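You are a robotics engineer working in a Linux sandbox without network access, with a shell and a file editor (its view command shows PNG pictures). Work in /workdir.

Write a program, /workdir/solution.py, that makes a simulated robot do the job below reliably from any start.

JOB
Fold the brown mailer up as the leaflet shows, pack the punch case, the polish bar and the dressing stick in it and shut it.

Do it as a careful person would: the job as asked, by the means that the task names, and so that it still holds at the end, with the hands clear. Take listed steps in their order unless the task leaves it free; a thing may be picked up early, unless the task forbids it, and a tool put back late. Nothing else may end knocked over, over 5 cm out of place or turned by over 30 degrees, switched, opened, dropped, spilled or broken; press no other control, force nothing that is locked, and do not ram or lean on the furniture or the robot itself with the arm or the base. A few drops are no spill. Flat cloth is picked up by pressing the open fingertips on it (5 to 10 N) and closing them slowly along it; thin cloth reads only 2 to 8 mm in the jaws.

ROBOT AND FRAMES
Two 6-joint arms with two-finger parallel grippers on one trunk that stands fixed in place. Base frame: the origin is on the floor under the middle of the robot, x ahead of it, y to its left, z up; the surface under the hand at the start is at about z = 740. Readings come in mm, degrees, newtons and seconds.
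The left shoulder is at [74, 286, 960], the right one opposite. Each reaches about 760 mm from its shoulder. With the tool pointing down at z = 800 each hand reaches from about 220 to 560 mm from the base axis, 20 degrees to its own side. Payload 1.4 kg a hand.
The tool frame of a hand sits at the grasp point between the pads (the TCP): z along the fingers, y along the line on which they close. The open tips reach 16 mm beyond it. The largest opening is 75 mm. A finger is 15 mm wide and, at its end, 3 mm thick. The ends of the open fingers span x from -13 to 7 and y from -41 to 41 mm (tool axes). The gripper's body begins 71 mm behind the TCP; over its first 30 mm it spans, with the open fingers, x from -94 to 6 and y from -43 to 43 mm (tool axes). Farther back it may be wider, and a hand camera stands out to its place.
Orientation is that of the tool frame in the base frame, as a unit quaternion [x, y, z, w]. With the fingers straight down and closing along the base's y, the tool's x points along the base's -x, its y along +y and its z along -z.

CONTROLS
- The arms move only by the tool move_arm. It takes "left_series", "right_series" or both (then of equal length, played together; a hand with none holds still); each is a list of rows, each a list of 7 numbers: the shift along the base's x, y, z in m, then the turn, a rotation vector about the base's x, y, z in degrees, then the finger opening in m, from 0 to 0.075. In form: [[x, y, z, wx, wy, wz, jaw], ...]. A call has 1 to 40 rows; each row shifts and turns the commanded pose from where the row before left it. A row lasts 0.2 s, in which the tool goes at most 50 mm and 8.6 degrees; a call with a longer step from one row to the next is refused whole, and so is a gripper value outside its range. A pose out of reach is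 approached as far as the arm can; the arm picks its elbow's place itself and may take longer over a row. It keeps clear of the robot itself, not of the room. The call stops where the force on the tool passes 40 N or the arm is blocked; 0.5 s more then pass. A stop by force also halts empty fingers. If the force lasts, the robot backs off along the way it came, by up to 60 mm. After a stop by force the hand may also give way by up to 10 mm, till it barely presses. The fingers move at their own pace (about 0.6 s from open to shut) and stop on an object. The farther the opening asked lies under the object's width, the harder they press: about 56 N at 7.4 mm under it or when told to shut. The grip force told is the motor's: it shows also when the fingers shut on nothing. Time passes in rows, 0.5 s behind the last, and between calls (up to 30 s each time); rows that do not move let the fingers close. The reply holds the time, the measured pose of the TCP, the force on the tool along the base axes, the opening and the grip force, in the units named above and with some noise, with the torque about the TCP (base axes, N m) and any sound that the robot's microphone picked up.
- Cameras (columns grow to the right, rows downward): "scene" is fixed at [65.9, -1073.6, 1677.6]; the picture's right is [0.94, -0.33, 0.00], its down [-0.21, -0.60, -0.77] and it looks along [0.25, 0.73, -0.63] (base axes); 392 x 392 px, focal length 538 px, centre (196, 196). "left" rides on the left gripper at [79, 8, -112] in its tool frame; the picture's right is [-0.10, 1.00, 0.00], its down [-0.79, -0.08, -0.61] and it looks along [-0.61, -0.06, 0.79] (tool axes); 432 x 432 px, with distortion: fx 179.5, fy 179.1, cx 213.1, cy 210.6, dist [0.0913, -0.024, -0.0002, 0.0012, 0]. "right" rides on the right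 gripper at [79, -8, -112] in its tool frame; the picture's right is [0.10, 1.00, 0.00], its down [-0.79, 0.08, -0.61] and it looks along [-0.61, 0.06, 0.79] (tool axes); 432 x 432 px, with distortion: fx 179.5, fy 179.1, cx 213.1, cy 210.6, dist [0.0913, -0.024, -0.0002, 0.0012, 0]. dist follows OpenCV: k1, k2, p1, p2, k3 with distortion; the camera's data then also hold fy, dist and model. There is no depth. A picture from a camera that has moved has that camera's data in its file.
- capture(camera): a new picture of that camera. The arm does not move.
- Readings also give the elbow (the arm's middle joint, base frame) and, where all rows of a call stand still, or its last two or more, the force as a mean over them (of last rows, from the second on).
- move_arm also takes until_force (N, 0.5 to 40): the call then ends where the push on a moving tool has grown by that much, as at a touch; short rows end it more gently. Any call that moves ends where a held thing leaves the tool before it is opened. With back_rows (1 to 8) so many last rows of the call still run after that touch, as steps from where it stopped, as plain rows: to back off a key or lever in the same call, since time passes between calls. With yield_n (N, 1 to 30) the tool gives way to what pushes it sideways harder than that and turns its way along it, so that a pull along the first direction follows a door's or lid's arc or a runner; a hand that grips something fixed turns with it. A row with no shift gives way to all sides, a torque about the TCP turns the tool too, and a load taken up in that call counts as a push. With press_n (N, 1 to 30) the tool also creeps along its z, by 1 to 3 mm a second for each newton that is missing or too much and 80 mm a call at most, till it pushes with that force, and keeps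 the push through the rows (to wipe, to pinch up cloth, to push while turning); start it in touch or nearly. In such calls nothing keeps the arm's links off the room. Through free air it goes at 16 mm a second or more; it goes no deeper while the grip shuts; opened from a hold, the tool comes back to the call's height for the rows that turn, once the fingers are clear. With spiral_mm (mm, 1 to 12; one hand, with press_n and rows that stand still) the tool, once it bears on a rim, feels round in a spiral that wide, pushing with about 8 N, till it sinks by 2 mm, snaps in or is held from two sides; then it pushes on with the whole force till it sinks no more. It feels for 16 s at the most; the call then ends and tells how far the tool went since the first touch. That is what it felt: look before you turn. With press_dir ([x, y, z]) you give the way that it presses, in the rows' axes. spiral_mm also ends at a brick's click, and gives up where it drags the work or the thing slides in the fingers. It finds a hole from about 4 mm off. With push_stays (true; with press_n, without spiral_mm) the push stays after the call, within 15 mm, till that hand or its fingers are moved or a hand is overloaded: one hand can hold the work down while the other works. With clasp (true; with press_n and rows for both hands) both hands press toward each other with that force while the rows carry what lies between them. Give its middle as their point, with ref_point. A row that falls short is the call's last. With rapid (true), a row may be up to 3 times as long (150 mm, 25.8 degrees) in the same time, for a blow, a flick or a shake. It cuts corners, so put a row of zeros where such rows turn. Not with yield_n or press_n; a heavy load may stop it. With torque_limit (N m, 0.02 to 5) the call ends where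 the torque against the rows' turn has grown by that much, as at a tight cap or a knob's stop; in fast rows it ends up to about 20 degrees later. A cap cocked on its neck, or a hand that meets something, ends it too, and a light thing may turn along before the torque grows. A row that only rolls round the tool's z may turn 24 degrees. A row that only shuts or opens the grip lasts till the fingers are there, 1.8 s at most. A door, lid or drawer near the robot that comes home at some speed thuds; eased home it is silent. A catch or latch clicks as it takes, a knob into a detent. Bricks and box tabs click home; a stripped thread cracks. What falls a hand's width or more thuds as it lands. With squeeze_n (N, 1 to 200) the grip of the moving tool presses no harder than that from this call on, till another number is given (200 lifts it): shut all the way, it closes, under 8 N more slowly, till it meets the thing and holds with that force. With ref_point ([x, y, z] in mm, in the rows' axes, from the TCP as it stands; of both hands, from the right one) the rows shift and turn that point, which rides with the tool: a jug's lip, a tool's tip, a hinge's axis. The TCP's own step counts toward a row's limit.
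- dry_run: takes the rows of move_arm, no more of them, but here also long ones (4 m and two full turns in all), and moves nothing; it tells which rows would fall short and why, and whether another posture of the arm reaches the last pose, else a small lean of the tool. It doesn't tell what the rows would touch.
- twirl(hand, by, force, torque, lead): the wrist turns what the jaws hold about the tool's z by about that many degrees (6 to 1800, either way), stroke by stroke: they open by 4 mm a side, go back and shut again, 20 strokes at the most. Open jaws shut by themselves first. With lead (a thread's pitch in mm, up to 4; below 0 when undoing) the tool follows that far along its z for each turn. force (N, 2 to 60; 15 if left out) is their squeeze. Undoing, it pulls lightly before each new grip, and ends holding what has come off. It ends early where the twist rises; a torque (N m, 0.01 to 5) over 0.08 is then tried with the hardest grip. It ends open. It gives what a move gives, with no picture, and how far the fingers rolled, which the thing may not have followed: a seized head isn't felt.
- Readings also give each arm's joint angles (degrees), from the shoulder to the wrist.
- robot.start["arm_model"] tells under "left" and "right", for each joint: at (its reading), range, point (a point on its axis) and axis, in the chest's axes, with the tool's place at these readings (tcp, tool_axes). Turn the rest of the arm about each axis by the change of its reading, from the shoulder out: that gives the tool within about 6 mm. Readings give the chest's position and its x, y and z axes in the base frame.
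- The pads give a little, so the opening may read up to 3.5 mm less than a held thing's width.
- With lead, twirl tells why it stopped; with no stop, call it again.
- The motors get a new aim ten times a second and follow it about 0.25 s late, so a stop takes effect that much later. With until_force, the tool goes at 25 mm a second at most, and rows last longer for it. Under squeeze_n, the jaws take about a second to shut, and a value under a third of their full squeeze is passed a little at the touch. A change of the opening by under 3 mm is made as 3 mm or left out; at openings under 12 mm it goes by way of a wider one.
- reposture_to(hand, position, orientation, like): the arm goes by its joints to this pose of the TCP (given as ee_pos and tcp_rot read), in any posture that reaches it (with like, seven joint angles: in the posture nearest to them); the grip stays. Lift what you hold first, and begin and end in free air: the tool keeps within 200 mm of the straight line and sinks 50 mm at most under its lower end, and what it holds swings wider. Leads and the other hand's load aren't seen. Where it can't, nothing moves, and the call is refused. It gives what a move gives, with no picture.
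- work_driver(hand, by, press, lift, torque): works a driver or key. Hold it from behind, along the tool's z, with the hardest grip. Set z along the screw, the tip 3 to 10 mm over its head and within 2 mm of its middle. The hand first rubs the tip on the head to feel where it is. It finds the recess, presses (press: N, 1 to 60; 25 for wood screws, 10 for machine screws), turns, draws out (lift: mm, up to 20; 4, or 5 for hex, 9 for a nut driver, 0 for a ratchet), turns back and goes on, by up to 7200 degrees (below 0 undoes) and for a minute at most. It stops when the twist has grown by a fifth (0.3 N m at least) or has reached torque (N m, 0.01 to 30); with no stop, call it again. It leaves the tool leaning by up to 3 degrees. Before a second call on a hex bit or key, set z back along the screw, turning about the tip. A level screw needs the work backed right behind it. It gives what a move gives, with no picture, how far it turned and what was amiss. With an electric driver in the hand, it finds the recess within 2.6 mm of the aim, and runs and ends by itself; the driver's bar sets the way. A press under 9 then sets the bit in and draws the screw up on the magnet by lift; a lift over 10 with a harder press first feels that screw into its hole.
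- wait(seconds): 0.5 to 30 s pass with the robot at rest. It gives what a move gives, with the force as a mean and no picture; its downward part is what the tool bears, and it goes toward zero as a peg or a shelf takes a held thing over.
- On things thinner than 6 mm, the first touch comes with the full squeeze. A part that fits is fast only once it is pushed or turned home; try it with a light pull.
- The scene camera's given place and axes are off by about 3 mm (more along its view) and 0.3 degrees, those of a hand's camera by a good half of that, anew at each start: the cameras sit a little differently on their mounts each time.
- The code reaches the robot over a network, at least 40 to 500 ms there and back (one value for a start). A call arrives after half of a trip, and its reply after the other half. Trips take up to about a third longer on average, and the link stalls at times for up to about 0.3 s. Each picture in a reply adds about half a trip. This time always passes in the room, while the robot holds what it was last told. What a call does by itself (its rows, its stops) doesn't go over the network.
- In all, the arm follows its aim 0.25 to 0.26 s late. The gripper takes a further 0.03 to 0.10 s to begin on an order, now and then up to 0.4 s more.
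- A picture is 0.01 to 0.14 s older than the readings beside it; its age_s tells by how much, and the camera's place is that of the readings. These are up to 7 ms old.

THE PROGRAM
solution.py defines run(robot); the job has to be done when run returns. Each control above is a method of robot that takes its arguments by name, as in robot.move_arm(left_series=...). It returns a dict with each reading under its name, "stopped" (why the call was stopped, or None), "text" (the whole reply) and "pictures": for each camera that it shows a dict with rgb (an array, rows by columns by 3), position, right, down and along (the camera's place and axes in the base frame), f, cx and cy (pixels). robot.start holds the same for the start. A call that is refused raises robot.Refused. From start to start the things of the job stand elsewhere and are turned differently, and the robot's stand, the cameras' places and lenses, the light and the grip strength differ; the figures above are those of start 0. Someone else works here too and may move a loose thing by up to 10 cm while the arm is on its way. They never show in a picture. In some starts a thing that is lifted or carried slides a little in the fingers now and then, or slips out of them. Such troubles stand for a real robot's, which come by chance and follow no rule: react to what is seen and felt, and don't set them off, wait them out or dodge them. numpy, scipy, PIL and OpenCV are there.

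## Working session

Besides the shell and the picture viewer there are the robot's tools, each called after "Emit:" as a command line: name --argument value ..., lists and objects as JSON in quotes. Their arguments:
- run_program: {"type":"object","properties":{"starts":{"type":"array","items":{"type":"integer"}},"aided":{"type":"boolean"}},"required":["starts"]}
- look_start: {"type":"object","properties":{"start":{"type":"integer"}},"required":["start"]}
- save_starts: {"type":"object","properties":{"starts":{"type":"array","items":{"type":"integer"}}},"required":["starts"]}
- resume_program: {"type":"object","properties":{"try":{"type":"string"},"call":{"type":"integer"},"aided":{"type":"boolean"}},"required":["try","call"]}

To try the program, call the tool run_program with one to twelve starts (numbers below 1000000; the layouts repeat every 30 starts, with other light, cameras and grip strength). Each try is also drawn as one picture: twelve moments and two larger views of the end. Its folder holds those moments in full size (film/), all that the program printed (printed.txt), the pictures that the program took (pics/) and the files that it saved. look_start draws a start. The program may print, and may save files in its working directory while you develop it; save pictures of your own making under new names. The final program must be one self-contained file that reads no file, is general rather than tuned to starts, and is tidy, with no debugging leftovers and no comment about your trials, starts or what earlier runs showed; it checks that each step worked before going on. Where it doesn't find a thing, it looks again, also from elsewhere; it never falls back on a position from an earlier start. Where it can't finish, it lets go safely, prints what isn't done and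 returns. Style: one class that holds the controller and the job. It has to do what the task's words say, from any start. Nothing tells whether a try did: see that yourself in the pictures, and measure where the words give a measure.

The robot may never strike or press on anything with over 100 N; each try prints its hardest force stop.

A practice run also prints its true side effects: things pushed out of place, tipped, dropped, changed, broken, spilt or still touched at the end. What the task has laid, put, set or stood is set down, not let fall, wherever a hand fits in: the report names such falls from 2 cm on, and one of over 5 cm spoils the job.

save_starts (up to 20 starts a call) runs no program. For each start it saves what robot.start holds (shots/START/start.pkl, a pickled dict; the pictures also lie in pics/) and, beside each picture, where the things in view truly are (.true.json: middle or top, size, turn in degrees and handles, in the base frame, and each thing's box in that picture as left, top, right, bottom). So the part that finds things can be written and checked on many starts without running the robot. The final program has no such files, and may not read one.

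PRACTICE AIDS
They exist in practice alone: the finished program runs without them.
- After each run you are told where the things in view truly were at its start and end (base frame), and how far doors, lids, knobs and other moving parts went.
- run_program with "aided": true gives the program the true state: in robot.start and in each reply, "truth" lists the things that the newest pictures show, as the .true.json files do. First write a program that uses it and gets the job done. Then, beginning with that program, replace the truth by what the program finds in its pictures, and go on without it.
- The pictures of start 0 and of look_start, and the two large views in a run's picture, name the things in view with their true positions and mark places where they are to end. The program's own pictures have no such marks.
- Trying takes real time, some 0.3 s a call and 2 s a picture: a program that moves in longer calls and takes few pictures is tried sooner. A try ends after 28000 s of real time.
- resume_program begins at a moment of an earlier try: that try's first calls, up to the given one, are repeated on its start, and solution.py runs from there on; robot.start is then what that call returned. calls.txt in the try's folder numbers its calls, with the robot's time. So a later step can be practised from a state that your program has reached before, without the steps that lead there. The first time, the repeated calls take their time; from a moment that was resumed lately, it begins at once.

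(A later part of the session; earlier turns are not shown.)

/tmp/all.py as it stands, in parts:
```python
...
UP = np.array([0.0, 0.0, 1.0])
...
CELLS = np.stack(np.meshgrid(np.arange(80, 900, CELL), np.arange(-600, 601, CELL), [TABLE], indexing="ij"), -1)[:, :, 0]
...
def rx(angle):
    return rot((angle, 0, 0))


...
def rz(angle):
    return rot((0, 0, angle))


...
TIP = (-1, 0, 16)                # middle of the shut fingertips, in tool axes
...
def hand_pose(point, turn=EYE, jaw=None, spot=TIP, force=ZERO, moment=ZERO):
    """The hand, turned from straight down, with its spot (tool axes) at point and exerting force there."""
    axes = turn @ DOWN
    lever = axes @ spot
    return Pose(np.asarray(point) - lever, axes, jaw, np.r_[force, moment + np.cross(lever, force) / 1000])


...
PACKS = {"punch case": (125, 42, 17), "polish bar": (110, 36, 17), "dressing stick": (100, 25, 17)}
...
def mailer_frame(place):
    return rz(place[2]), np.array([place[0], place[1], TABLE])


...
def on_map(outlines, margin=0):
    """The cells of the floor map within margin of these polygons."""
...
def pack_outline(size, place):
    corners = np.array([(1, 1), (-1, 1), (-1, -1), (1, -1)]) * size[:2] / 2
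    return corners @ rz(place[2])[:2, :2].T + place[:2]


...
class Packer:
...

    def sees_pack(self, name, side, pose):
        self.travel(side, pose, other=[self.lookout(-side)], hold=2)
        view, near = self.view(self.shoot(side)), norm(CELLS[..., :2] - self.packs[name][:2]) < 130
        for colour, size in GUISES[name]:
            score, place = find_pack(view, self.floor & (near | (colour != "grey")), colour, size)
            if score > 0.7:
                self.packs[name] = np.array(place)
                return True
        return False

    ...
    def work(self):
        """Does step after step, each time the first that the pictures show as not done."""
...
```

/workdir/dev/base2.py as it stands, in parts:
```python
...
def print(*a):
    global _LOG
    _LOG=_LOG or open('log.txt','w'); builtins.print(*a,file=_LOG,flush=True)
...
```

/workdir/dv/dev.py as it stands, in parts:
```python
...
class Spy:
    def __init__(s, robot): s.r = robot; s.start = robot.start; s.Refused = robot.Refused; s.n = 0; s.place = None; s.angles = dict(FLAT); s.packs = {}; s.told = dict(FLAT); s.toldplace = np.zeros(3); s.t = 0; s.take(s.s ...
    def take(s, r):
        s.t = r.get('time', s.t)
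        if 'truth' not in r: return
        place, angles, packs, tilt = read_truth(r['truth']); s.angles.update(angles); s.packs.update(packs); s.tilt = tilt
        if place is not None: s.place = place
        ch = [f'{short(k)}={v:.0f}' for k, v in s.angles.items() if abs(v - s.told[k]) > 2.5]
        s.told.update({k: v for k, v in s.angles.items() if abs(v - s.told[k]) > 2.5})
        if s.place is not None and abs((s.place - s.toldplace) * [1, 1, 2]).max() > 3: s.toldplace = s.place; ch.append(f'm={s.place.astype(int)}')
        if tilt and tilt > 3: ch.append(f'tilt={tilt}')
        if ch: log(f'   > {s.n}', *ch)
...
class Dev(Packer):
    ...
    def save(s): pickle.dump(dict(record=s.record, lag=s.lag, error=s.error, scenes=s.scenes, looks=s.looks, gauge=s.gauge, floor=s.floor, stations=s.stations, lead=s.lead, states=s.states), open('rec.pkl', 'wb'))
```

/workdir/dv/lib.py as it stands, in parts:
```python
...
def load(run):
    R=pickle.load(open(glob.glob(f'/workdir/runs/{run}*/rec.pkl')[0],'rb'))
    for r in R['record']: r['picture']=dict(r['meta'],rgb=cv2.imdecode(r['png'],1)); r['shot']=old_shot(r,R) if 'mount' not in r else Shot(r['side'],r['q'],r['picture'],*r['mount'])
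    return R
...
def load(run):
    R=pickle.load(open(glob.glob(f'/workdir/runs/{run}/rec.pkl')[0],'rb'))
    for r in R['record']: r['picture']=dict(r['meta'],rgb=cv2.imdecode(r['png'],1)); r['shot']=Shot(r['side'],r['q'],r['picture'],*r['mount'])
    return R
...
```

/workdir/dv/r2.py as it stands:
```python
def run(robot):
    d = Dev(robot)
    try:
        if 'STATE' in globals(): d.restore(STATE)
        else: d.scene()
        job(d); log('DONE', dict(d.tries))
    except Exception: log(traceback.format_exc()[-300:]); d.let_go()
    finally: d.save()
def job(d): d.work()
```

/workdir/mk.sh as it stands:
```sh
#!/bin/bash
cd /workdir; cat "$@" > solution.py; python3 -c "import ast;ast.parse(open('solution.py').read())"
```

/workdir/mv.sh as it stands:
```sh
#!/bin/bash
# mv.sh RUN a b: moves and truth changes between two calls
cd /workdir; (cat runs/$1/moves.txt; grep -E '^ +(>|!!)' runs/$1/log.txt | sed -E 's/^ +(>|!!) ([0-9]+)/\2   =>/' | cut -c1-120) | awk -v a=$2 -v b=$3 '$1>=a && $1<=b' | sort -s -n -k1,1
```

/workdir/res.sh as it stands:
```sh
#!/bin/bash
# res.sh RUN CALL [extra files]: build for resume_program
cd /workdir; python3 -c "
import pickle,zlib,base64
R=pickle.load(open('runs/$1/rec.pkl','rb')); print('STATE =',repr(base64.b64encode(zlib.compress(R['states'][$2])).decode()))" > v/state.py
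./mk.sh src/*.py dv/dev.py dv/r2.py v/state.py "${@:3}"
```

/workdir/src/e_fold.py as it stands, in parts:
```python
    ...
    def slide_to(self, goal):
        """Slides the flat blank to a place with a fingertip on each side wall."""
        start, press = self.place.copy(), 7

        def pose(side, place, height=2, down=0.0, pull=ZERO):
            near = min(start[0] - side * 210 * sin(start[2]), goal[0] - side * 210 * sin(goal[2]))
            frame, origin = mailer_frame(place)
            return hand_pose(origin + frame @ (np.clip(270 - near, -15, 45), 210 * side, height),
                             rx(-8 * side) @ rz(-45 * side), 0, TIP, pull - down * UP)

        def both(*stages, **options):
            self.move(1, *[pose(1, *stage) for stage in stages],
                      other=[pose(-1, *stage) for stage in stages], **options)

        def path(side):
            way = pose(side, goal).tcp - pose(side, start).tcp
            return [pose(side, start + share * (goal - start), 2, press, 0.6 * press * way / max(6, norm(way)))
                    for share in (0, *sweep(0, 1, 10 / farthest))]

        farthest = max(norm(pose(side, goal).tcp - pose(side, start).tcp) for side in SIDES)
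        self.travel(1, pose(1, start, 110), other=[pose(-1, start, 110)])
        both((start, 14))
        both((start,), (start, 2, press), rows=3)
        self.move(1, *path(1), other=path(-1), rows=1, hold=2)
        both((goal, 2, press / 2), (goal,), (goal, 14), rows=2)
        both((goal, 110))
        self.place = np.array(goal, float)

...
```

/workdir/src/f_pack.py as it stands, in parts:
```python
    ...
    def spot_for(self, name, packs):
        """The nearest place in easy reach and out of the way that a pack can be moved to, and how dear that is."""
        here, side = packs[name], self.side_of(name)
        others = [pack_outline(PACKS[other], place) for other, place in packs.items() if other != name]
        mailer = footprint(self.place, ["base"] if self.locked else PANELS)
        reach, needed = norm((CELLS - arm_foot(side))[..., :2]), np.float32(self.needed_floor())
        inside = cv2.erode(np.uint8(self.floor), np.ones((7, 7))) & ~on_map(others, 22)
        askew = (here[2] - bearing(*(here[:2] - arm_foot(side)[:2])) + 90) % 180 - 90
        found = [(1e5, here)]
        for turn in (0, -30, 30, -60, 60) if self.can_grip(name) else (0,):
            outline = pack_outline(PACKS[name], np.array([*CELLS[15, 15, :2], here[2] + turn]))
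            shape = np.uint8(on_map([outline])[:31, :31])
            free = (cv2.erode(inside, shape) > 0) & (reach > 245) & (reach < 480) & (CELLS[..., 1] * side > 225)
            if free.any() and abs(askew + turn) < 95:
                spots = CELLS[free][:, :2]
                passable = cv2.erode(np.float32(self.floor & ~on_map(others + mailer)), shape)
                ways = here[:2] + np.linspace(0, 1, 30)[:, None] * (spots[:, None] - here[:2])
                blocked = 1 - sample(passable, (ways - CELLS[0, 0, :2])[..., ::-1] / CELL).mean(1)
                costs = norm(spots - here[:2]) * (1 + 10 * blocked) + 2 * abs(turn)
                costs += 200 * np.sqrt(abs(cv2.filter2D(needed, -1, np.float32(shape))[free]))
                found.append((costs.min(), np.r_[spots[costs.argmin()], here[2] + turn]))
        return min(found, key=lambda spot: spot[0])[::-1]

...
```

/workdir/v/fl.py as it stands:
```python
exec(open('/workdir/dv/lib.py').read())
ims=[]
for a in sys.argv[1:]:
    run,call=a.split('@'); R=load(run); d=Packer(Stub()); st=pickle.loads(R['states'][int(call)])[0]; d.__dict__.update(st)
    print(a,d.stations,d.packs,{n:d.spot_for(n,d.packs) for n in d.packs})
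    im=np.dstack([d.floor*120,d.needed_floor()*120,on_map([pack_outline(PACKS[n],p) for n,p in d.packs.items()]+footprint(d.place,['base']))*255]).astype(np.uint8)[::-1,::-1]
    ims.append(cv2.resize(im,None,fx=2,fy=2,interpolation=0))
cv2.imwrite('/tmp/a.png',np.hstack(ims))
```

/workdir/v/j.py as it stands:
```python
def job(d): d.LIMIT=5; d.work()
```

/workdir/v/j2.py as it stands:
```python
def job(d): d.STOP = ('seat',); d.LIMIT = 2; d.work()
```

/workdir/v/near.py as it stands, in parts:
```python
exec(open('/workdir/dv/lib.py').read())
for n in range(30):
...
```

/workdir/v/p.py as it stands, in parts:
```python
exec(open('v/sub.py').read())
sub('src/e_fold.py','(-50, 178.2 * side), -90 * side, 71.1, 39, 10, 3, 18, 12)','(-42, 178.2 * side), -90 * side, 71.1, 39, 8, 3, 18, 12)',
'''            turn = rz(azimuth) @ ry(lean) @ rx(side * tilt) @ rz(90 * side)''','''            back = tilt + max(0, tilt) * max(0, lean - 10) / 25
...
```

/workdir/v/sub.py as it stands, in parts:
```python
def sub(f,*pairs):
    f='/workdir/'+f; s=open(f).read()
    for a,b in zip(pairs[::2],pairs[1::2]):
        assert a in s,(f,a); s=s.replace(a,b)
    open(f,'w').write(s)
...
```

```bash
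cd /workdir && for r in 125_start82 125_start80 123_start68; do echo $r; sed -n '/take the blank to where I crease the front/,/[0-9] crease the front wall/p' runs/$r/log.txt | grep -E "look|==" | cut -c1-110; python3 -c "
import pickle;R=pickle.load(open('runs/$r/rec.pkl','rb'));print(R['stations'])"; done; ./mv.sh 125_start82 88 92;./mv.sh 125_start82 104 108; ./mv.sh 125_start82 120 124
```

```text
125_start82
== 87 t=132 take the blank to where I crease the front wall
   look [322.4  44.1 -35. ] off truth [ 0.6 -0.4 -0.1] at [322  44 -35]  
== 103 t=161 take the blank to where I crease the front wall
   look [339.2  54.  -32.1] off truth [ 0.4 -0.5 -0.3] at [339  54 -32]  
== 119 t=189 take the blank to where I crease the front wall
   look [343.9  51.4 -30.7] off truth [ 0.2 -0.2  0.2] at [344  51 -31]  
== 135 t=217 take the blank to where I crease the front wall
   look [354.5  46.1 -27.5] off truth [ 0.7  0.5 -0.7] at [354  46 -28]  
== 151 t=245 crease the front wall
{'front': array([368.16666667,  40.        , -23.33333333]), 'back': array([355,  45,  -4]), 'sides': array([390,   0,   0])}
125_start80
== 114 t=209 take the blank to where I crease the front wall
   look [266.2 -58.4  12.3] off truth [-1.2  0.8  0.5] at [266 -58  12]  
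== 130 t=244 take the blank to where I crease the front wall
   look [324.3 -41.8  25. ] off truth [-1.2  0.7  0.2] at [324 -42  25]  
== 146 t=280 take the blank to where I crease the front wall
   look [339.2 -41.7  31. ] off truth [-1.4  0.8  0.2] at [339 -42  31]  
== 162 t=313 crease the front wall
{'front': array([344.83333333, -40.        ,  32.66666667]), 'back': array([328., -45.,   4.]), 'sides': array([390,   0,   0])}
123_start68
== 93 t=156 take the blank to where I crease the front wall
   look [290.2  44.7 -12.9] off truth [-0.3 -0.1 -0.1] at [290  45 -13]  
== 109 t=191 take the blank to where I crease the front wall
   look [326.3  44.3 -27.6] off truth [-0.2  0.4 -0.8] at [326  44 -28]  
== 125 t=224 take the blank to where I crease the front wall
   look [340.1  41.1 -31.2] off truth [-0.4  0.1 -0.3] at [340  41 -31]  
== 141 t=256 crease the front wall
{'front': array([344.83333333,  40.        , -32.66666667]), 'back': array([328.,  45.,  -4.]), 'sides': array([390,   0,   0])}
88 slide_to:999 l at[-15 210 110] e[-0.1 0.1 0.5] r[0 0 1] F[-2 0 1] j0.0/43 r at[45 -210 110] e[0.8 -0.2 1.1] r[0 0 0] F[3 0 2] j0.0/29
89 slide_to:1000 l at[-15 210 14] e[-0.1 -0.5 -0.3] r[0 0 0] F[0 -1 3] j0.0/43 r at[45 -210 14] e[-0.1 0.5 1.3] r[0 0 0] F[0 0 2] j0.0/29
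90 slide_to:1001 l at[-15 210 2] e[-0.2 0.3 -0.4] r[0 0 0] F[0 0 8] j0.0/43 r at[45 -210 2] e[-0.4 -0.3 3.3] r[0 0 0] F[0 0 2] j0.0/29
91 slide_to:1002 l at[-8 288 2] e[5. 8. -1.3] r[2 -1 0] F[0 -3 7] j0.0/43 r at[106 -121 2] e[23. 29.8 2.8] r[6 -4 0] F[-1 -1 0] j0.0/29
91   => m=[328  44 -35]
92 slide_to:1003 l at[-8 288 14] e[-0.4 0.4 -0.7] r[0 0 0] F[1 0 -1] j0.0/44 r at[106 -121 14] e[2.8 5.4 6.6] r[1 0 0] F[0 -1 -1] j0.0/30
104 slide_to:999 l at[-15 210 110] e[-0.5 -0.2 0.5] r[0 0 0] F[-4 -2 0] j0.0/43 r at[45 -210 110] e[1. -0.6 1.1] r[0 0 -1] F[1 2 0] j0.0/43
105 slide_to:1000 l at[-15 210 14] e[0.6 1.5 0.5] r[0 0 0] F[-3 -1 2] j0.0/43 r at[45 -210 14] e[0.8 0.3 1.5] r[0 0 0] F[-1 -2 2] j0.0/44
106 slide_to:1001 l at[-15 210 2] e[-0.4 0.7 -1.1] r[0 0 0] F[-2 -1 9] j0.0/43 r at[45 -210 2] e[0.7 -1.8 -1.3] r[0 0 0] F[-2 -2 9] j0.0/44
107 slide_to:1002 l at[-17 226 2] e[-1.5 9.1 -1.2] r[2 0 0] F[0 -3 6] j0.0/43 r at[126 -174 2] e[-7.5 -8.6 -3.7] r[-1 2 0] F[-5 -3 5] j0.0/44
107   => m=[345  54 -32]
108 slide_to:1003 l at[-17 226 14] e[-0.8 2.1 -0.2] r[0 0 0] F[0 0 -1] j0.0/43 r at[126 -174 14] e[-1.9 1.7 0.2] r[1 1 0] F[1 1 -1] j0.0/43
120 slide_to:999 l at[-15 210 110] e[0.1 0.6 -0.3] r[0 0 0] F[-3 -2 0] j0.0/43 r at[43 -210 110] e[0.8 0.6 0.8] r[0 0 0] F[1 3 0] j0.0/39
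121 slide_to:1000 l at[-15 210 14] e[0.5 -0.9 -0.4] r[0 0 0] F[0 1 2] j0.0/43 r at[43 -210 14] e[0.2 1. 1.1] r[0 0 0] F[1 0 2] j0.0/39
122 slide_to:1001 l at[-15 210 2] e[-0.4 0.3 -0.9] r[0 0 0] F[3 2 7] j0.0/43 r at[43 -210 2] e[0. -2.1 -1.1] r[0 0 0] F[-1 -3 6] j0.0/39
123 slide_to:1002 l at[-15 209 2] e[-0.3 -0.1 -1.1] r[0 0 0] F[2 2 7] j0.0/43 r at[106 -197 2] e[-5. -6.2 -3.6] r[-1 1 0] F[-6 -1 5] j0.0/39
123   => m=[350  51 -31]
124 slide_to:1003 l at[-15 209 14] e[0.1 0.7 -1.3] r[0 0 0] F[0 -1 -1] j0.0/43 r at[106 -197 14] e[-1.5 1.6 0.6] r[0 1 0] F[1 1 -2] j0.0/39
```

```bash
cd /workdir && ./mv.sh 125_start80 117 119;./mv.sh 125_start80 133 135; ./mv.sh 125_start80 149 151; ./mv.sh 123_start68 96 98;  ./mv.sh 123_start68 112 114; for r in runs/12[35]*; do echo -n "$r "; grep -c "take the blank to where I crease the front" $r/log.txt; done | paste - - - -
```

```text
117 slide_to:1001 l at[43 210 2] e[-0.6 0.1 -1. ] r[0 0 0] F[0 1 7] j0.0/43 r at[14 -210 2] e[0.9 1.4 -1.2] r[0 0 0] F[0 0 6] j0.0/43
118 slide_to:1002 l at[45 260 2] e[-7.1 12.4 -1.9] r[3 1 0] F[1 -3 4] j0.0/44 r at[221 -122 2] e[-16.5 -8.1 -5.4] r[-2 4 -1] F[-7 -2 6] j0.0/44
118   => m=[269 -58  12]
119 slide_to:1003 l at[45 260 14] e[1.1 1.2 0.5] r[1 -1 0] F[2 -1 0] j0.0/43 r at[221 -122 14] e[1.1 -1.6 -1.6] r[-1 0 0] F[-1 0 -1] j0.0/43
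133 slide_to:1001 l at[45 210 2] e[-0.7 -0.2 -1.6] r[0 0 0] F[1 -1 9] j0.0/39 r at[-15 -210 2] e[-1.2 0.6 -1.3] r[0 0 0] F[0 0 9] j0.0/42
134 slide_to:1002 l at[50 214 2] e[9.1 8.7 -2. ] r[2 -2 0] F[-2 0 7] j0.0/38 r at[140 -201 2] e[6.7 1.3 -1.8] r[0 -1 0] F[-7 -1 7] j0.0/42
134   => m=[327 -42  25]
135 slide_to:1003 l at[50 214 14] e[3.1 0.2 0.2] r[0 0 0] F[2 -1 -2] j0.0/39 r at[140 -201 14] e[-1.5 1.2 -3. ] r[-1 1 0] F[6 -1 -3] j0.0/42
149 slide_to:1001 l at[39 210 2] e[-1.5 2.4 -1.7] r[0 0 0] F[1 -1 5] j0.0/38 r at[-15 -210 2] e[-1.1 -0.2 -1.8] r[0 0 0] F[-2 1 8] j0.0/42
150 slide_to:1002 l at[30 206 2] e[-13.3 -1. -0.7] r[-1 3 0] F[1 0 2] j0.0/39 r at[33 -217 2] e[15.1 -4.1 -1.4] r[-1 -4 0] F[-5 0 2] j0.0/41
150   => m=[342 -42  31]
151 slide_to:1003 l at[30 206 14] e[-1.3 -0.2 -0.4] r[0 0 0] F[-1 3 0] j0.0/39 r at[33 -217 14] e[-1.3 -1. 0.5] r[0 0 0] F[-6 1 0] j0.0/42
96 slide_to:1001 l at[31 210 2] e[-1.8 0. 0. ] r[0 0 0] F[-1 -1 11] j0.0/40 r at[39 -210 2] e[-0. 0.7 -0.3] r[0 0 0] F[-2 0 8] j0.0/40
97 slide_to:1002 l at[224 95 2] e[-21.4 23.7 -3.7] r[5 5 0] F[-7 5 8] j0.0/40 r at[-77 -197 2] e[-10.7 -5.5 -0.3] r[-1 2 0] F[4 -1 6] j0.0/40
97   => m=[284  45 -13]
98 slide_to:1003 l at[224 95 14] e[-1.6 0.6 0.2] r[1 0 0] F[-3 1 -3] j0.0/40 r at[-77 -197 14] e[0.8 -0.8 -0.5] r[0 0 0] F[0 0 -1] j0.0/40
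112 slide_to:1001 l at[-15 210 2] e[1.8 0.9 -0.1] r[0 0 0] F[0 0 9] j0.0/40 r at[39 -210 2] e[0.4 0.2 -0.2] r[0 0 0] F[-1 0 9] j0.0/37
113 slide_to:1002 l at[111 210 2] e[10.5 0.3 0.1] r[0 -2 0] F[-6 -1 7] j0.0/39 r at[20 -203 2] e[-6.3 0.5 -0.1] r[1 2 0] F[3 0 6] j0.0/37
113   => m=[319  45 -27]
114 slide_to:1003 l at[111 210 14] e[0.8 0.6 -0.4] r[0 1 0] F[-1 0 -1] j0.0/39 r at[20 -203 14] e[-0.2 1.3 0.1] r[0 0 0] F[2 1 -2] j0.0/37
runs/123_start66 3	runs/123_start68 4	runs/123_start69 3	runs/123_start70 3
runs/123_start72 3	runs/123_start74 2	runs/123_start75 3	runs/123_start76 3
runs/123_start79 2	runs/123_start90 2	runs/125_start67 2	runs/125_start71 2
runs/125_start73 3	runs/125_start77 2	runs/125_start78 2	runs/125_start80 4
runs/125_start81 7	runs/125_start82 5	runs/125_start83 2	runs/125_start84 3
```

```bash
cd /workdir && cat > /tmp/e.py <<'E'
exec(open('/workdir/v/sub.py').read())
sub('src/e_fold.py','''        """Slides the flat blank to a place with a fingertip on each side wall."""''','''        """Slides the flat blank to a place with a fingertip on each side wall or, near the trunk, on its back ear."""''',
'''            frame, origin = mailer_frame(place)
            return hand_pose(origin + frame @ (np.clip(270 - near, -15, 45), 210 * side, height),
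                             rx(-8 * side) @ rz(-45 * side), 0, TIP, pull - down * UP)
''','''            (frame, origin), (x, y) = mailer_frame(place), (max(-15, 270 - near), 210) if near > 232 else (85, 118)
            return hand_pose(origin + frame @ (x, y * side, height), rx(-8 * side) @ rz(-45 * side), 0, TIP,
                             pull - down * UP)
''')
E
cat v/sub.py; python3 /tmp/e.py; for a in "21 -1" "22 1" "20 -1" "11 1" "13 -1"; do echo "-- $a"; python3 dv/mock.py $a | grep -E "slide|tries|\{" | cut -c1-200 | grep -v "^{"; done; ./res.sh 125_start81 118 v/j.py; echo 'def job(d): d.LIMIT=5; d.STOP=("raise the front",); d.work()' > v/j2.py;  ./res.sh 125_start81 118 v/j2.py
```

```text
def sub(f,*pairs):
    f='/workdir/'+f; s=open(f).read()
    for a,b in zip(pairs[::2],pairs[1::2]):
        assert a in s,(f,a); s=s.replace(a,b)
    open(f,'w').write(s)
def put(f,first,after,text):
    f='/workdir/'+f; s=open(f).read(); a=s.index(first); b=s.index(after,a+1) if after else len(s); open(f,'w').write(s[:a]+text+s[b:])
-- 21 -1
-- 22 1
-- 20 -1
-- 11 1
-- 13 -1
```

Emit:
resume_program --try "runs/125_start81" --call 118 --aided true

```text
start 81: the program ran to its end; ended at 268 s after 51 calls; force stops 0; side effects: none; picture: runs/126_start81/film.png
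truly, at the start (base frame, mm): brown mailer middle [263.0, -93.0, 741.0], turned -73.0 degrees; punch case middle [405.0, 252.0, 748.0], turned -47.0 degrees; brown mailer inside top [267.0, -92.0, 743.0], turned -73.0 degrees; polish bar middle [245.0, -363.0, 748.0], turned 89.0 degrees; dressing stick middle [537.0, -259.0, 748.0], turned -29.0 degrees; brown mailer left back ear middle [317.0, 51.0, 741.0], turned to 0.0 degrees (shut 90.0, open 0.0); brown mailer left outer wall middle [223.0, 36.0, 741.0], turned to -0.0 degrees (shut 90.0, open 0.0); brown mailer left wall top middle [211.0, 74.0, 741.0], turned to 0.0 degrees (shut 90.0, open 0.0); brown mailer back wall middle [355.0, -64.0, 741.0], turned to -0.0 degrees (shut 90.0, open 0.0); brown mailer left inner wall middle [199.0, 112.0, 741.0], turned to 0.0 degrees (shut 90.0, open 0.0); brown mailer right inner wall middle [327.0, -297.0, 741.0], turned to 0.0 degrees (shut 90.0, open 0.0); brown mailer left front ear middle [137.0, -5.0, 741.0], turned to -0.0 degrees (shut 90.0, open 0.0); brown mailer left lid wing middle [410.0, 73.0, 741.0], turned to 0.0 degrees (shut 90.0, open 0.0); brown mailer right wall top middle [315.0, -260.0, 741.0], turned to 0.0 degrees (shut 90.0, open 0.0); brown mailer front wall middle [172.0, -121.0, 741.0], turned to -0.0 degrees (shut 90.0, open 0.0); brown mailer right outer wall middle [304.0, -222.0, 741.0], turned to -0.0 degrees (shut 90.0, open 0.0)
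truly, at the end (base frame, mm): brown mailer middle [328.0, -44.0, 742.0], turned -54.0 degrees; punch case middle [525.0, 312.0, 748.0], turned -45.0 degrees; brown mailer inside top [332.0, -41.0, 743.0], turned -54.0 degrees; polish bar middle [265.0, -427.0, 748.0], turned 87.0 degrees; dressing stick middle [541.0, -299.0, 748.0], turned -29.0 degrees; brown mailer right front ear middle [326.0, -197.0, 750.0], turned to 0.0 degrees (shut 90.0, open 0.0); brown mailer left lid wing middle [413.0, 161.0, 742.0], turned to 0.0 degrees (shut 90.0, open 0.0); brown mailer right outer wall middle [409.0, -152.0, 742.0], turned to 0.0 degrees (shut 90.0, open 0.0); brown mailer right wall top middle [432.0, -184.0, 742.0], turned to -0.1 degrees (shut 90.0, open 0.0); brown mailer right inner wall middle [455.0, -216.0, 742.0], turned to 0.1 degrees (shut 90.0, open 0.0); brown mailer left back ear middle [332.0, 110.0, 742.0], turned to 0.0 degrees (shut 90.0, open 0.0); brown mailer front wall middle [253.0, -99.0, 750.0], turned to 14.0 degrees (shut 90.0, open 0.0); brown mailer right back ear middle [476.0, -85.0, 742.0], turned to 0.0 degrees (shut 90.0, open 0.0); brown mailer lid middle [481.0, 69.0, 742.0], turned to 0.0 degrees (shut 90.0, open 0.0); brown mailer left wall top middle [225.0, 97.0, 742.0], turned to -0.0 degrees (shut 90.0, open 0.0); brown mailer left outer wall middle [248.0, 65.0, 742.0], turned to 0.1 degrees (shut 90.0, open 0.0)
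truly, parts that move: brown mailer left back ear turns from 90 (shut) to 0 (open) degrees: 0 at the start, 0 to 0 on the way, 0 at the end; brown mailer left outer wall turns from 90 (shut) to 0 (open) degrees: -0 at the start, -0 to 0.1 on the way, 0.1 at the end; brown mailer left wall top turns from 90 (shut) to 0 (open) degrees: 0 at the start, 0 to 0 on the way, -0 at the end; brown mailer back wall turns from 90 (shut) to 0 (open) degrees: -0 at the start, -0.1 to -0 on the way, -0 at the end; brown mailer left inner wall turns from 90 (shut) to 0 (open) degrees: 0 at the start, 0 to 0 on the way, -0 at the end; brown mailer right inner wall turns from 90 (shut) to 0 (open) degrees: 0 at the start, 0 to 0.1 on the way, 0.1 at the end; brown mailer left front ear turns from 90 (shut) to 0 (open) degrees: -0 at the start, -0 to -0 on the way, 0 at the end; brown mailer left lid wing turns from 90 (shut) to 0 (open) degrees: 0 at the start, 0 to 0 on the way, 0 at the end
```

```bash
cd /workdir && cut -c1-150 runs/126_start81/log.txt; grep slide_to runs/126_start81/moves.txt | sed -n '3,5p;8,10p'; echo; grep -nE "^==|pack " runs/125_start78/log.txt | grep -E -A3 "aside|pack the" | cut -c1-130
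```

```text
   > 0 m=[263 -93  17]
== 118 t=177 take the blank to where I crease the front wall
   > 122 m=[319 -48  32]
   look [314.  -43.7  32.8] off truth [-0.6 -0.9  0. ] at [314 -44  33]  
== 134 t=203 take the blank to where I crease the front wall
   > 138 m=[329 -43  37]
   look [324.5 -38.7  37. ] off truth [-0.1 -0.9 -0.9] at [324 -39  37]  
== 150 t=232 crease the front wall
   > 157 front=40
   > 158 front=14
   look [323.9 -38.8  36.8] off truth [ 0.3 -0.1  0. ] at [324 -39  37]  
== 169 t=268 raise the front wall
DONE {'move the punch case aside': 1, 'move the dressing stick aside': 1, 'move the polish bar aside': 1, 'take the blank to where I crease the front 
121 slide_to:1001 l at[85 118 2] e[0.3 2.1 -0.7] r[0 0 0] F[-1 2 9] j0.0/37 r at[-15 -210 2] e[-1.4 0.7 -1.8] r[0 0 0] F[0 0 6] j0.0/39
122 slide_to:1002 l at[118 166 2] e[2.4 8.2 -1.4] r[2 -1 0] F[-1 -4 5] j0.0/37 r at[138 -176 2] e[13.4 0.2 -1.5] r[0 -3 0] F[-5 -1 5] j0.0/38
123 slide_to:1003 l at[118 166 14] e[1.6 2. -0.3] r[0 0 0] F[0 0 -1] j0.0/38 r at[138 -176 14] e[-0.7 -0.4 -1.4] r[0 0 0] F[-1 0 -1] j0.0/39
136 slide_to:1000 l at[85 118 14] e[0.8 0.1 -0.2] r[0 0 0] F[0 0 3] j0.0/37 r at[-15 -210 14] e[-1. -0.4 0.5] r[0 0 0] F[1 0 2] j0.0/35
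137 slide_to:1001 l at[85 118 2] e[0. 0.3 -1.2] r[0 0 0] F[1 -2 8] j0.0/37 r at[-15 -210 2] e[-0.7 0.9 -1.9] r[0 0 0] F[-1 0 6] j0.0/35
138 slide_to:1002 l at[87 122 2] e[1.3 4.2 -1.4] r[1 0 0] F[-1 -3 6] j0.0/37 r at[17 -214 2] e[11.3 -1.9 -1.3] r[0 -2 0] F[-5 1 6] j0.0/35

6:== 47 t=73 move the punch case aside
7:   pack hover punch True [-1.   1.3  0. ] [ -0.5   1.7 180.4]
8:   pack punch [550.4 263.   24.7] true [ 565.  263.  748. -156.    0.]
10:== 69 t=108 move the punch case aside
11:   pack punch [540.5 355.4  35.3] true [ 552.  356.  748. -144.    0.]
13:== 89 t=138 move the polish bar aside
14:   pack polis [ 533.6 -305.3   14. ] true [ 548. -304.  748. -166.    0.]
16:== 109 t=168 move the polish bar aside
17:   pack hover polis True [-2.1 -0.6  0. ] [ -0.3  -0.7 180.4]
18:   pack polis [ 537.3 -334.8   14. ] true [ 553. -334.  748. -166.    0.]
20:== 136 t=211 move the dressing stick aside
21:   pack hover dress True [-1.3 -1.3 -0.7] [ -0.6  -1.3 180.7]
22:   pack dress [ 337.6 -370.2   38.6] true [ 354. -371.  748. -141.    0.]
24:== 161 t=254 take the blank to where I crease the front wall
--
122:== 483 t=911 pack the punch case
123:   pack punch [539.4 356.4  36. ] true [ 552.  356.  748. -144.    0.]
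124:   pack hover punch True [-0.2 -0.  -1.4] [ -1.    1.6 179. ]
126:== 512 t=963 pack the polish bar
127:   pack polis [ 537.1 -334.1   14. ] true [ 553. -334.  748. -166.    0.]
128:   pack hover polis True [ 0.9  0.4 -0.7] [  1.4   1.5 179.7]
130:== 542 t=1017 pack the dressing stick
131:   pack dress [ 337.7 -370.5   38.7] true [ 354. -371.  748. -141.    0.]
132:   pack hover dress True [-1.2 -1.8  0. ] [ -0.8  -1.4 180.1]
134:== 563 t=1051 pack the dressing stick
135:   pack dress [ 317.  -340.9   22. ] true [ 332. -341.  748. -158.    0.]
136:   pack hover dress True [-2.6 -0.   0. ] [ -1.1  -0.1 180.4]
138:== 592 t=1102 bend the left wing
--
161:DONE {'move the punch case aside': 2, 'move the polish bar aside': 2, 'move the dressing stick aside': 1, 'take the blank to w
```

View /workdir/runs/125_start78/film.png

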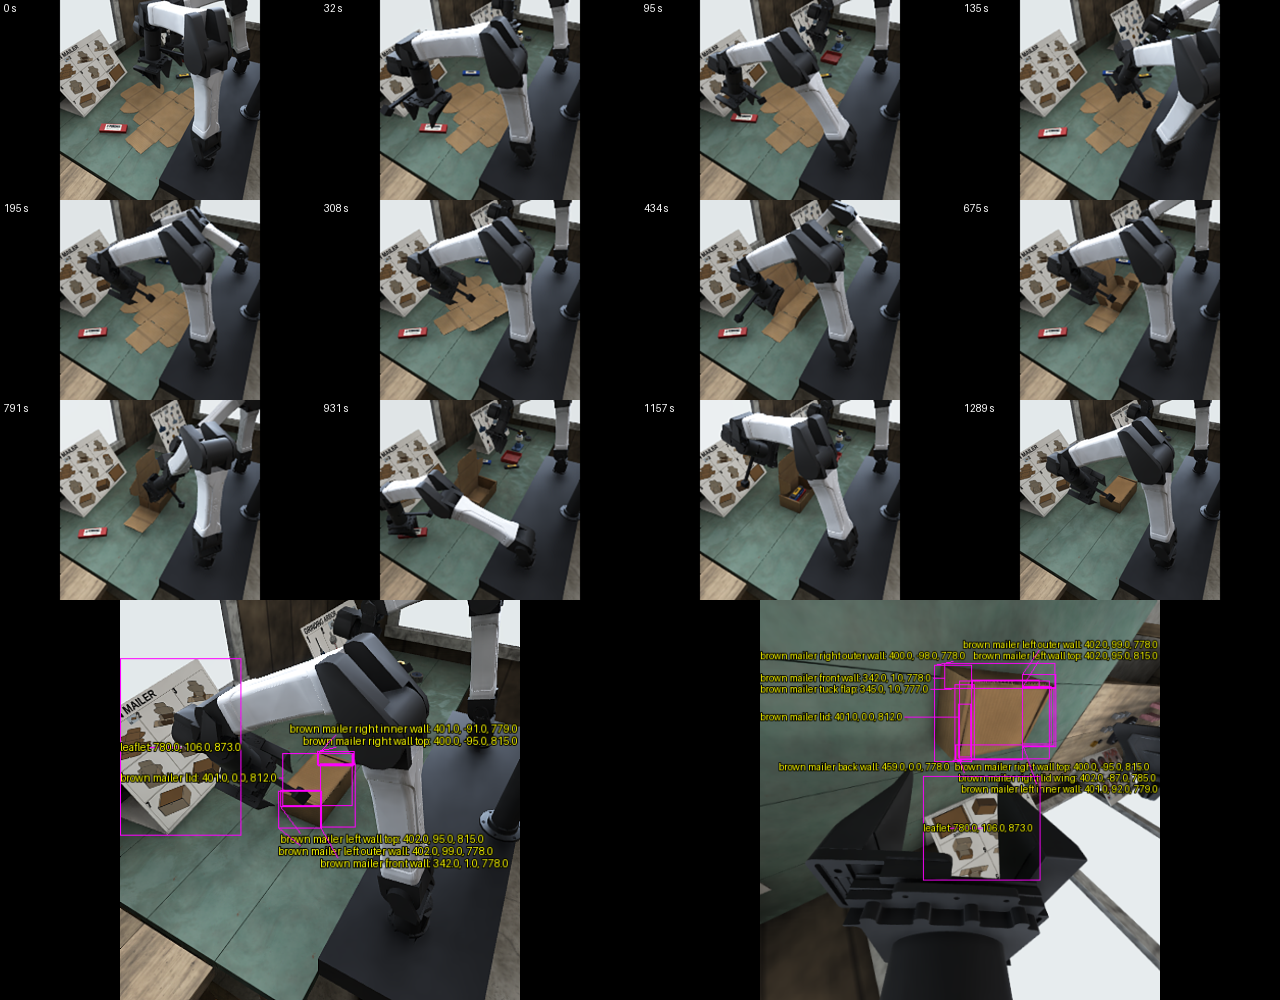

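```bash
cd /workdir && python3 - <<'E'
exec(open('/workdir/v/sub.py').read())
sub('dv/dev.py',"        if tilt and tilt > 3:","""        for t in r['truth']:
            if 'mailer' not in t['name'] and t['name'] not in PACKS and 'centre' in t and 'goal' not in t['name']:
                now = np.array([*t['centre'], t.get('yaw', 0)]); was = s.others.setdefault(t['name'], now)
                if abs(now - was).max() > 1: ch.append(f"NUDGE {t['name']} {was}->{now}"); s.others[t['name']] = now
        if tilt and tilt > 3:""","s.r = robot; s.start","s.others = {}; s.r = robot; s.start")
E
python3 v/fl.py 125_start78@136; python3 - <<'E'
import json,glob
for f in glob.glob('/workdir/shots/18/pics/*.true.json'):
    for t in json.load(open(f))['things']:
        if 'mailer' not in t['name']: print(f[-22:],t['name'],t.get('centre'),t.get('size'),t.get('yaw'))
E
echo 'def job(d): d.LIMIT=5; d.STOP=("crease the left",); d.work()' > v/j2.py;  ./res.sh 125_start78 136 v/j2.py
```

```text
125_start78@136 {'front': array([364.8,  40. , -24.7]), 'back': array([355,  45,  -4]), 'sides': array([390,   0,   0])} {'punch case': array([540.5, 355.4,  35.3]), 'polish bar': array([ 537.3, -334.8,   14. ]), 'dressing stick': array([ 342.9, -248. ,   40. ])} {'punch case': (array([535. , 360. ,  35.3]), np.float64(7.1360415546626905)), 'polish bar': (array([ 535., -335.,   14.]), np.float64(2.290661427189906)), 'dressing stick': (array([ 340., -375.,   40.]), np.float64(127.06471059780675))}
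cs/000_scene.true.json punch case [486.0, 291.0, 748.0] [125.0, 42.0, 17.0] -154.0
cs/000_scene.true.json polish bar [556.0, -172.0, 748.0] [110.0, 36.0, 17.0] -152.0
cs/000_scene.true.json dressing stick [358.0, -248.0, 748.0] [100.0, 25.0, 17.0] -141.0
cs/000_right.true.json punch case [486.0, 291.0, 748.0] [125.0, 42.0, 17.0] -154.0
cs/000_right.true.json polish bar [556.0, -172.0, 748.0] [110.0, 36.0, 17.0] -152.0
cs/000_right.true.json dressing stick [358.0, -248.0, 748.0] [100.0, 25.0, 17.0] -141.0
ics/000_left.true.json punch case [486.0, 291.0, 748.0] [125.0, 42.0, 17.0] -154.0
ics/000_left.true.json polish bar [556.0, -172.0, 748.0] [110.0, 36.0, 17.0] -152.0
ics/000_left.true.json dressing stick [358.0, -248.0, 748.0] [100.0, 25.0, 17.0] -141.0
```

View /tmp/a.png

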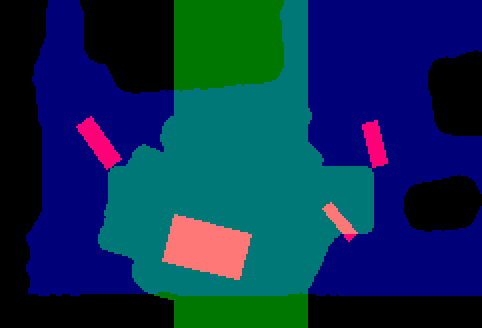

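```bash
cd /workdir && cat > v/j2.py <<'E'
def job(d): d.LIMIT=5; d.STOP=("crease the front",); d.work()
E
./res.sh 125_start78 136 v/j2.py; python3 - <<'E'
exec(open('/workdir/dv/lib.py').read())
R=load('125_start78')
# right-hand lookout pictures over time
out=[]
for r in R['record']:
    if r['side']==-1 and ('sees_pack' in r['where']) and r['n']>130:
        im=r['picture']['rgb'].copy(); cv2.putText(im,str(r['n']),(5,25),0,0.8,(255,255,0),2); out.append(im)
while len(out)%4: out.append(out[0]*0)
from PIL import Image
Image.fromarray(np.vstack([np.hstack(out[i:i+4]) for i in range(0,len(out),4)])).save('/tmp/a.png')
E
```

```text
(no output)
```

View /tmp/a.png

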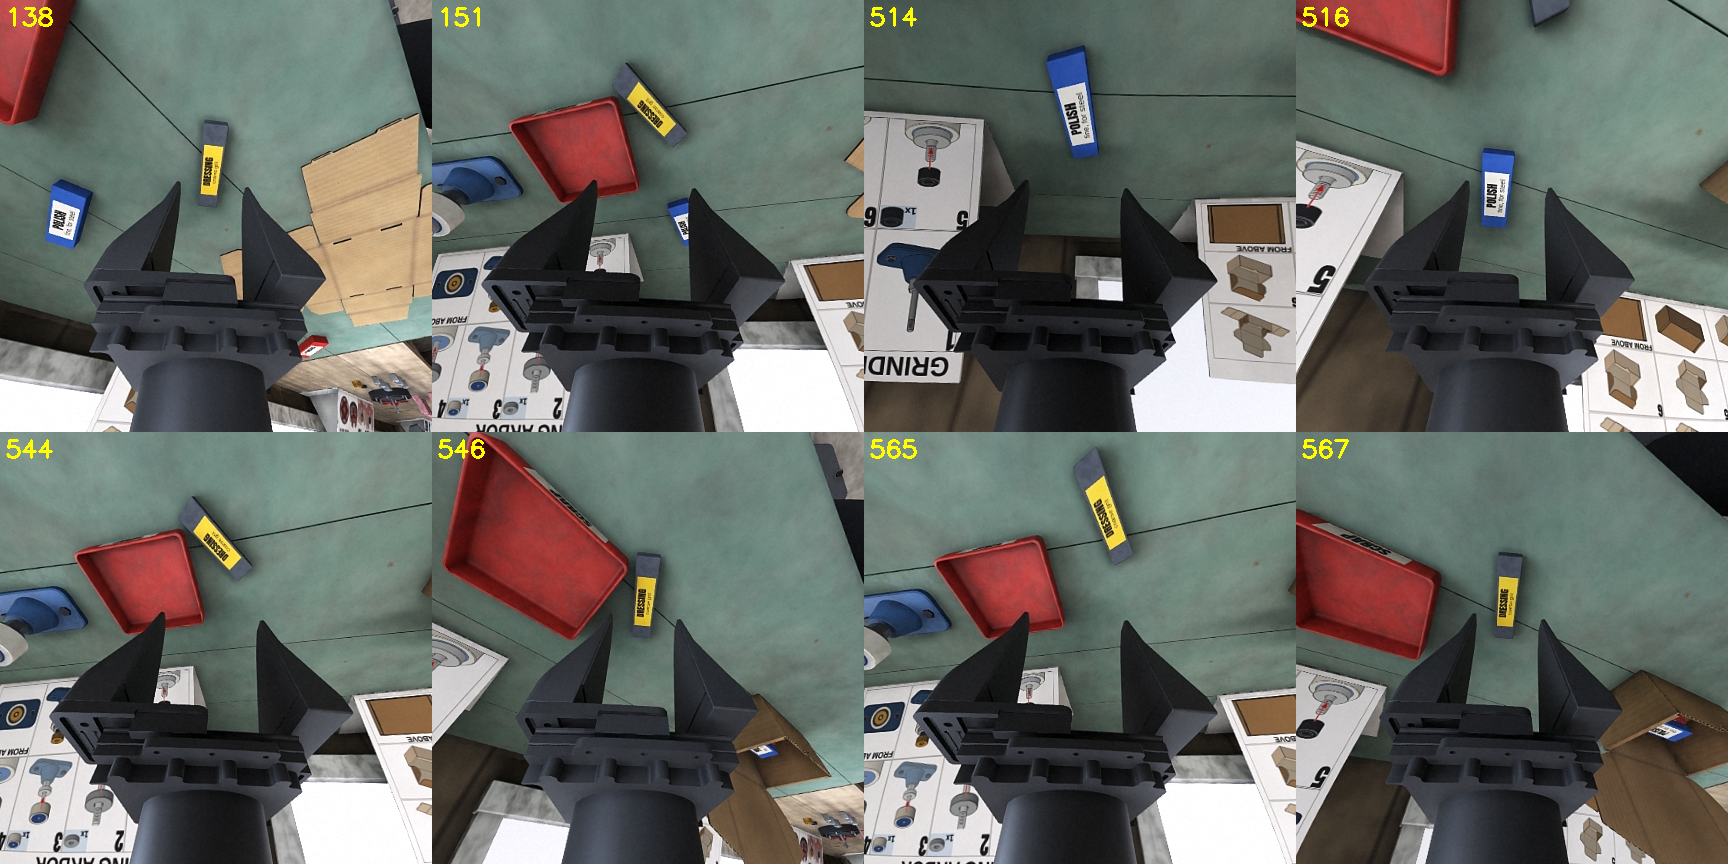

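```bash
cd /workdir && cat v/sp.py v/fl.py; grep -n -A9 -E "^def (pack_outline|on_map|footprint|map_floor)" src/b_pics.py | head -90; ls runs | grep -E "^1(1|2)[0-9]_start" | tr '\n' ' '
```

```text
exec(open('/workdir/dv/lib.py').read())
seen=set()
for run in sorted(glob.glob('/workdir/runs/1[01][0-9]_*'))[::-1]:
    n=int(run.split('start')[1])%30
    if n in seen: continue
    try: R=pickle.load(open(run+'/rec.pkl','rb')); k=min(R['states']); st=pickle.loads(R['states'][k])[0]
    except Exception: continue
    if k>60 or 'stations' not in st or not st['stations']: continue
    seen.add(n); d=Packer(Stub()); d.__dict__.update(st); d.tries=Counter(); t=time.process_time(); o=[]
    d.shift_pack=lambda name,spot:(o.append(f'{name[:2]}{d.packs[name].astype(int)}>{spot.astype(int)}'),d.packs.update({name:spot}))
    for i in range(8):
        s=d.pack_in_the_way()
        if not s: break
        s[1]()
    print(n,*o,[int(d.spot_for(m,d.packs)[1]) for m in d.packs],f'{(time.process_time()-t)/(i+1):.1f}s')
exec(open('/workdir/dv/lib.py').read())
ims=[]
for a in sys.argv[1:]:
    run,call=a.split('@'); R=load(run); d=Packer(Stub()); st=pickle.loads(R['states'][int(call)])[0]; d.__dict__.update(st)
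    print(a,d.stations,d.packs,{n:d.spot_for(n,d.packs) for n in d.packs})
    im=np.dstack([d.floor*120,d.needed_floor()*120,on_map([pack_outline(PACKS[n],p) for n,p in d.packs.items()]+footprint(d.place,['base']))*255]).astype(np.uint8)[::-1,::-1]
    ims.append(cv2.resize(im,None,fx=2,fy=2,interpolation=0))
cv2.imwrite('/tmp/a.png',np.hstack(ims))
274:def on_map(outlines, margin=0):
275-    """The cells of the floor map within margin of these polygons."""
276-    mask = np.zeros(CELLS.shape[:2], np.uint8)
277-    for outline in outlines:
278-        corners = [np.round((outline[:, 1::-1] - CELLS[0, 0, 1::-1]) / CELL).astype(np.int32)]
279-        cv2.polylines(cv2.fillPoly(mask, corners, 1), corners, True, 1, 1 + int(2 * margin / CELL))
280-    return mask > 0
281-
282-
283:def footprint(place, names=tuple(PANELS)):
284-    """The outlines of flat panels on the table."""
285-    return [PANELS[name].outline @ rz(place[2])[:2, :2].T + place[:2] for name in names]
286-
287-
288:def pack_outline(size, place):
289-    corners = np.array([(1, 1), (-1, 1), (-1, -1), (1, -1)]) * size[:2] / 2
290-    return corners @ rz(place[2])[:2, :2].T + place[:2]
291-
292-
293:def map_floor(views, place):
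294-    """Where the table top is free of all but the flat blank and the packs."""
295-    bare = sum(sample(view.table, project(view, CELLS)) > 0.6 for view in views) >= 2
296-    bare = cv2.morphologyEx(np.uint8(bare), cv2.MORPH_OPEN, np.ones((3, 3))) > 0
297-    floor = np.uint8(bare | on_map(footprint(place)))
298-    floor = cv2.morphologyEx(floor, cv2.MORPH_CLOSE, cv2.getStructuringElement(cv2.MORPH_ELLIPSE, (19, 19)))
299-    floor[:np.argmax(bare.sum(1) * CELL > 200)] = 0
300-    return floor > 0
301-
302-
110_start53 111_start48 112_start53 113_start53 114_start48 114_start53 114_start54 114_start55 114_start56 114_start57 115_start54 116_start55 117_start53 117_start54 117_start55 117_start57 118_start54 119_start58 119_start59 119_start60 119_start61 119_start62 119_start63 119_start64 119_start65 120_start60 121_start65 122_start60 123_start66 123_start68 123_start69 123_start70 123_start72 123_start74 123_start75 123_start76 123_start79 123_start90 124_start70 125_start67 125_start71 125_start73 125_start77 125_start78 125_start80 125_start81 125_start82 125_start83 125_start84 126_start81 
```

```bash
cd /workdir && sed -i "s#1\[01\]\[0-9\]_#1[0-9][0-9]_#" v/sp.py && python3 v/sp.py | sort -n > /tmp/before.txt; python3 - <<'E'
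exec(open('/workdir/v/sub.py').read())
sub('src/f_pack.py','''            outline = pack_outline(PACKS[name], np.array([*CELLS[15, 15, :2], here[2] + turn]))
            shape = np.uint8(on_map([outline])[:31, :31])
            free = (cv2.erode(inside, shape) > 0) & (reach > 245) & (reach < 480) & (CELLS[..., 1] * side > 225)
''','''            middle = np.array([*CELLS[15, 15, :2], here[2] + turn])
            shape, jaws = (np.uint8(on_map([pack_outline(size, middle)])[:31, :31])
                           for size in (PACKS[name], (70, PACKS[name][1] + 80)))
            free = (cv2.erode(inside, shape) & cv2.erode(np.uint8(self.floor), jaws)) > 0
            free &= (reach > 245) & (reach < 480) & (CELLS[..., 1] * side > 225)
''')
E
python3 v/sp.py | sort -n > /tmp/after.txt; sed -i -E 's/ [0-9.]+s$//; s/ +/ /g' /tmp/before.txt /tmp/after.txt; wc -l /tmp/after.txt; diff /tmp/before.txt /tmp/after.txt
```

```text
30 /tmp/after.txt
3c3
< 2 pu[462 282 6]>[535 325 -23] dr[ 563 -329 105]>[ 535 -330 105] [0, 1, 0]
---
> 2 pu[462 282 6]>[535 305 -53] dr[ 563 -329 105]>[ 535 -330 105] [282, 1, 0]
8c8
< 7 pu[579 385 108]>[535 365 108] po[ 369 -315 80]>[ 370 -390 80] dr[ 615 -173 130]>[ 535 -345 130] [0, 0, 0]
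---
> 7 pu[579 385 108]>[535 365 108] po[ 369 -315 80]>[ 370 -390 80] dr[ 615 -173 130]>[ 535 -335 130] [0, 0, 0]
10,12c10,12
< 9 po[ 549 -198 106]>[ 535 -335 106] dr[ 330 -300 13]>[ 330 -360 13] [1, 0, 0]
< 10 pu[450 398 91]>[510 380 31] dr[ 471 -235 97]>[ 510 -310 97] [0, 1, 0]
< 11 po[ 333 -338 12]>[ 335 -365 12] dr[ 477 -304 52]>[ 495 -325 52] [2, 0, 0]
---
> 9 po[ 549 -198 106]>[ 535 -335 106] dr[ 330 -300 13]>[ 320 -360 13] [1, 0, 0]
> 10 pu[450 398 91]>[520 375 31] dr[ 471 -235 97]>[ 510 -310 97] [0, 1, 0]
> 11 dr[ 477 -304 52]>[ 495 -325 52] po[ 333 -338 12]>[ 335 -365 12] [7, 0, 0]
15,16c15,16
< 14 po[ 509 -156 8]>[ 535 -235 68] pu[392 385 90]>[395 405 90] dr[ 445 -348 152]>[ 445 -370 152] [0, 0, 0]
< 15 po[ 588 -111 100]>[ 535 -250 100] dr[ 385 -250 35]>[ 305 -375 65] [0, 0, 0]
---
> 14 pu[392 385 90]>[395 405 90] po[ 509 -156 8]>[ 535 -235 68] dr[ 445 -348 152]>[ 465 -370 152] [0, 0, 0]
> 15 po[ 588 -111 100]>[ 535 -250 100] dr[ 385 -250 35]>[ 525 -370 5] [0, 0, 0]
19c19
< 18 pu[473 290 26]>[535 350 26] po[ 540 -172 28]>[ 535 -310 28] dr[ 342 -247 40]>[ 340 -375 40] [0, 0, 0]
---
> 18 pu[473 290 26]>[535 350 26] po[ 540 -172 28]>[ 535 -310 28] dr[ 342 -247 40]>[ 295 -370 40] [0, 0, 0]
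27c27
< 26 po[ 348 -274 177]>[ 510 -355 177] [11, 0, 0]
---
> 26 po[ 348 -274 177]>[ 510 -355 177] [11, 0, 10]
```

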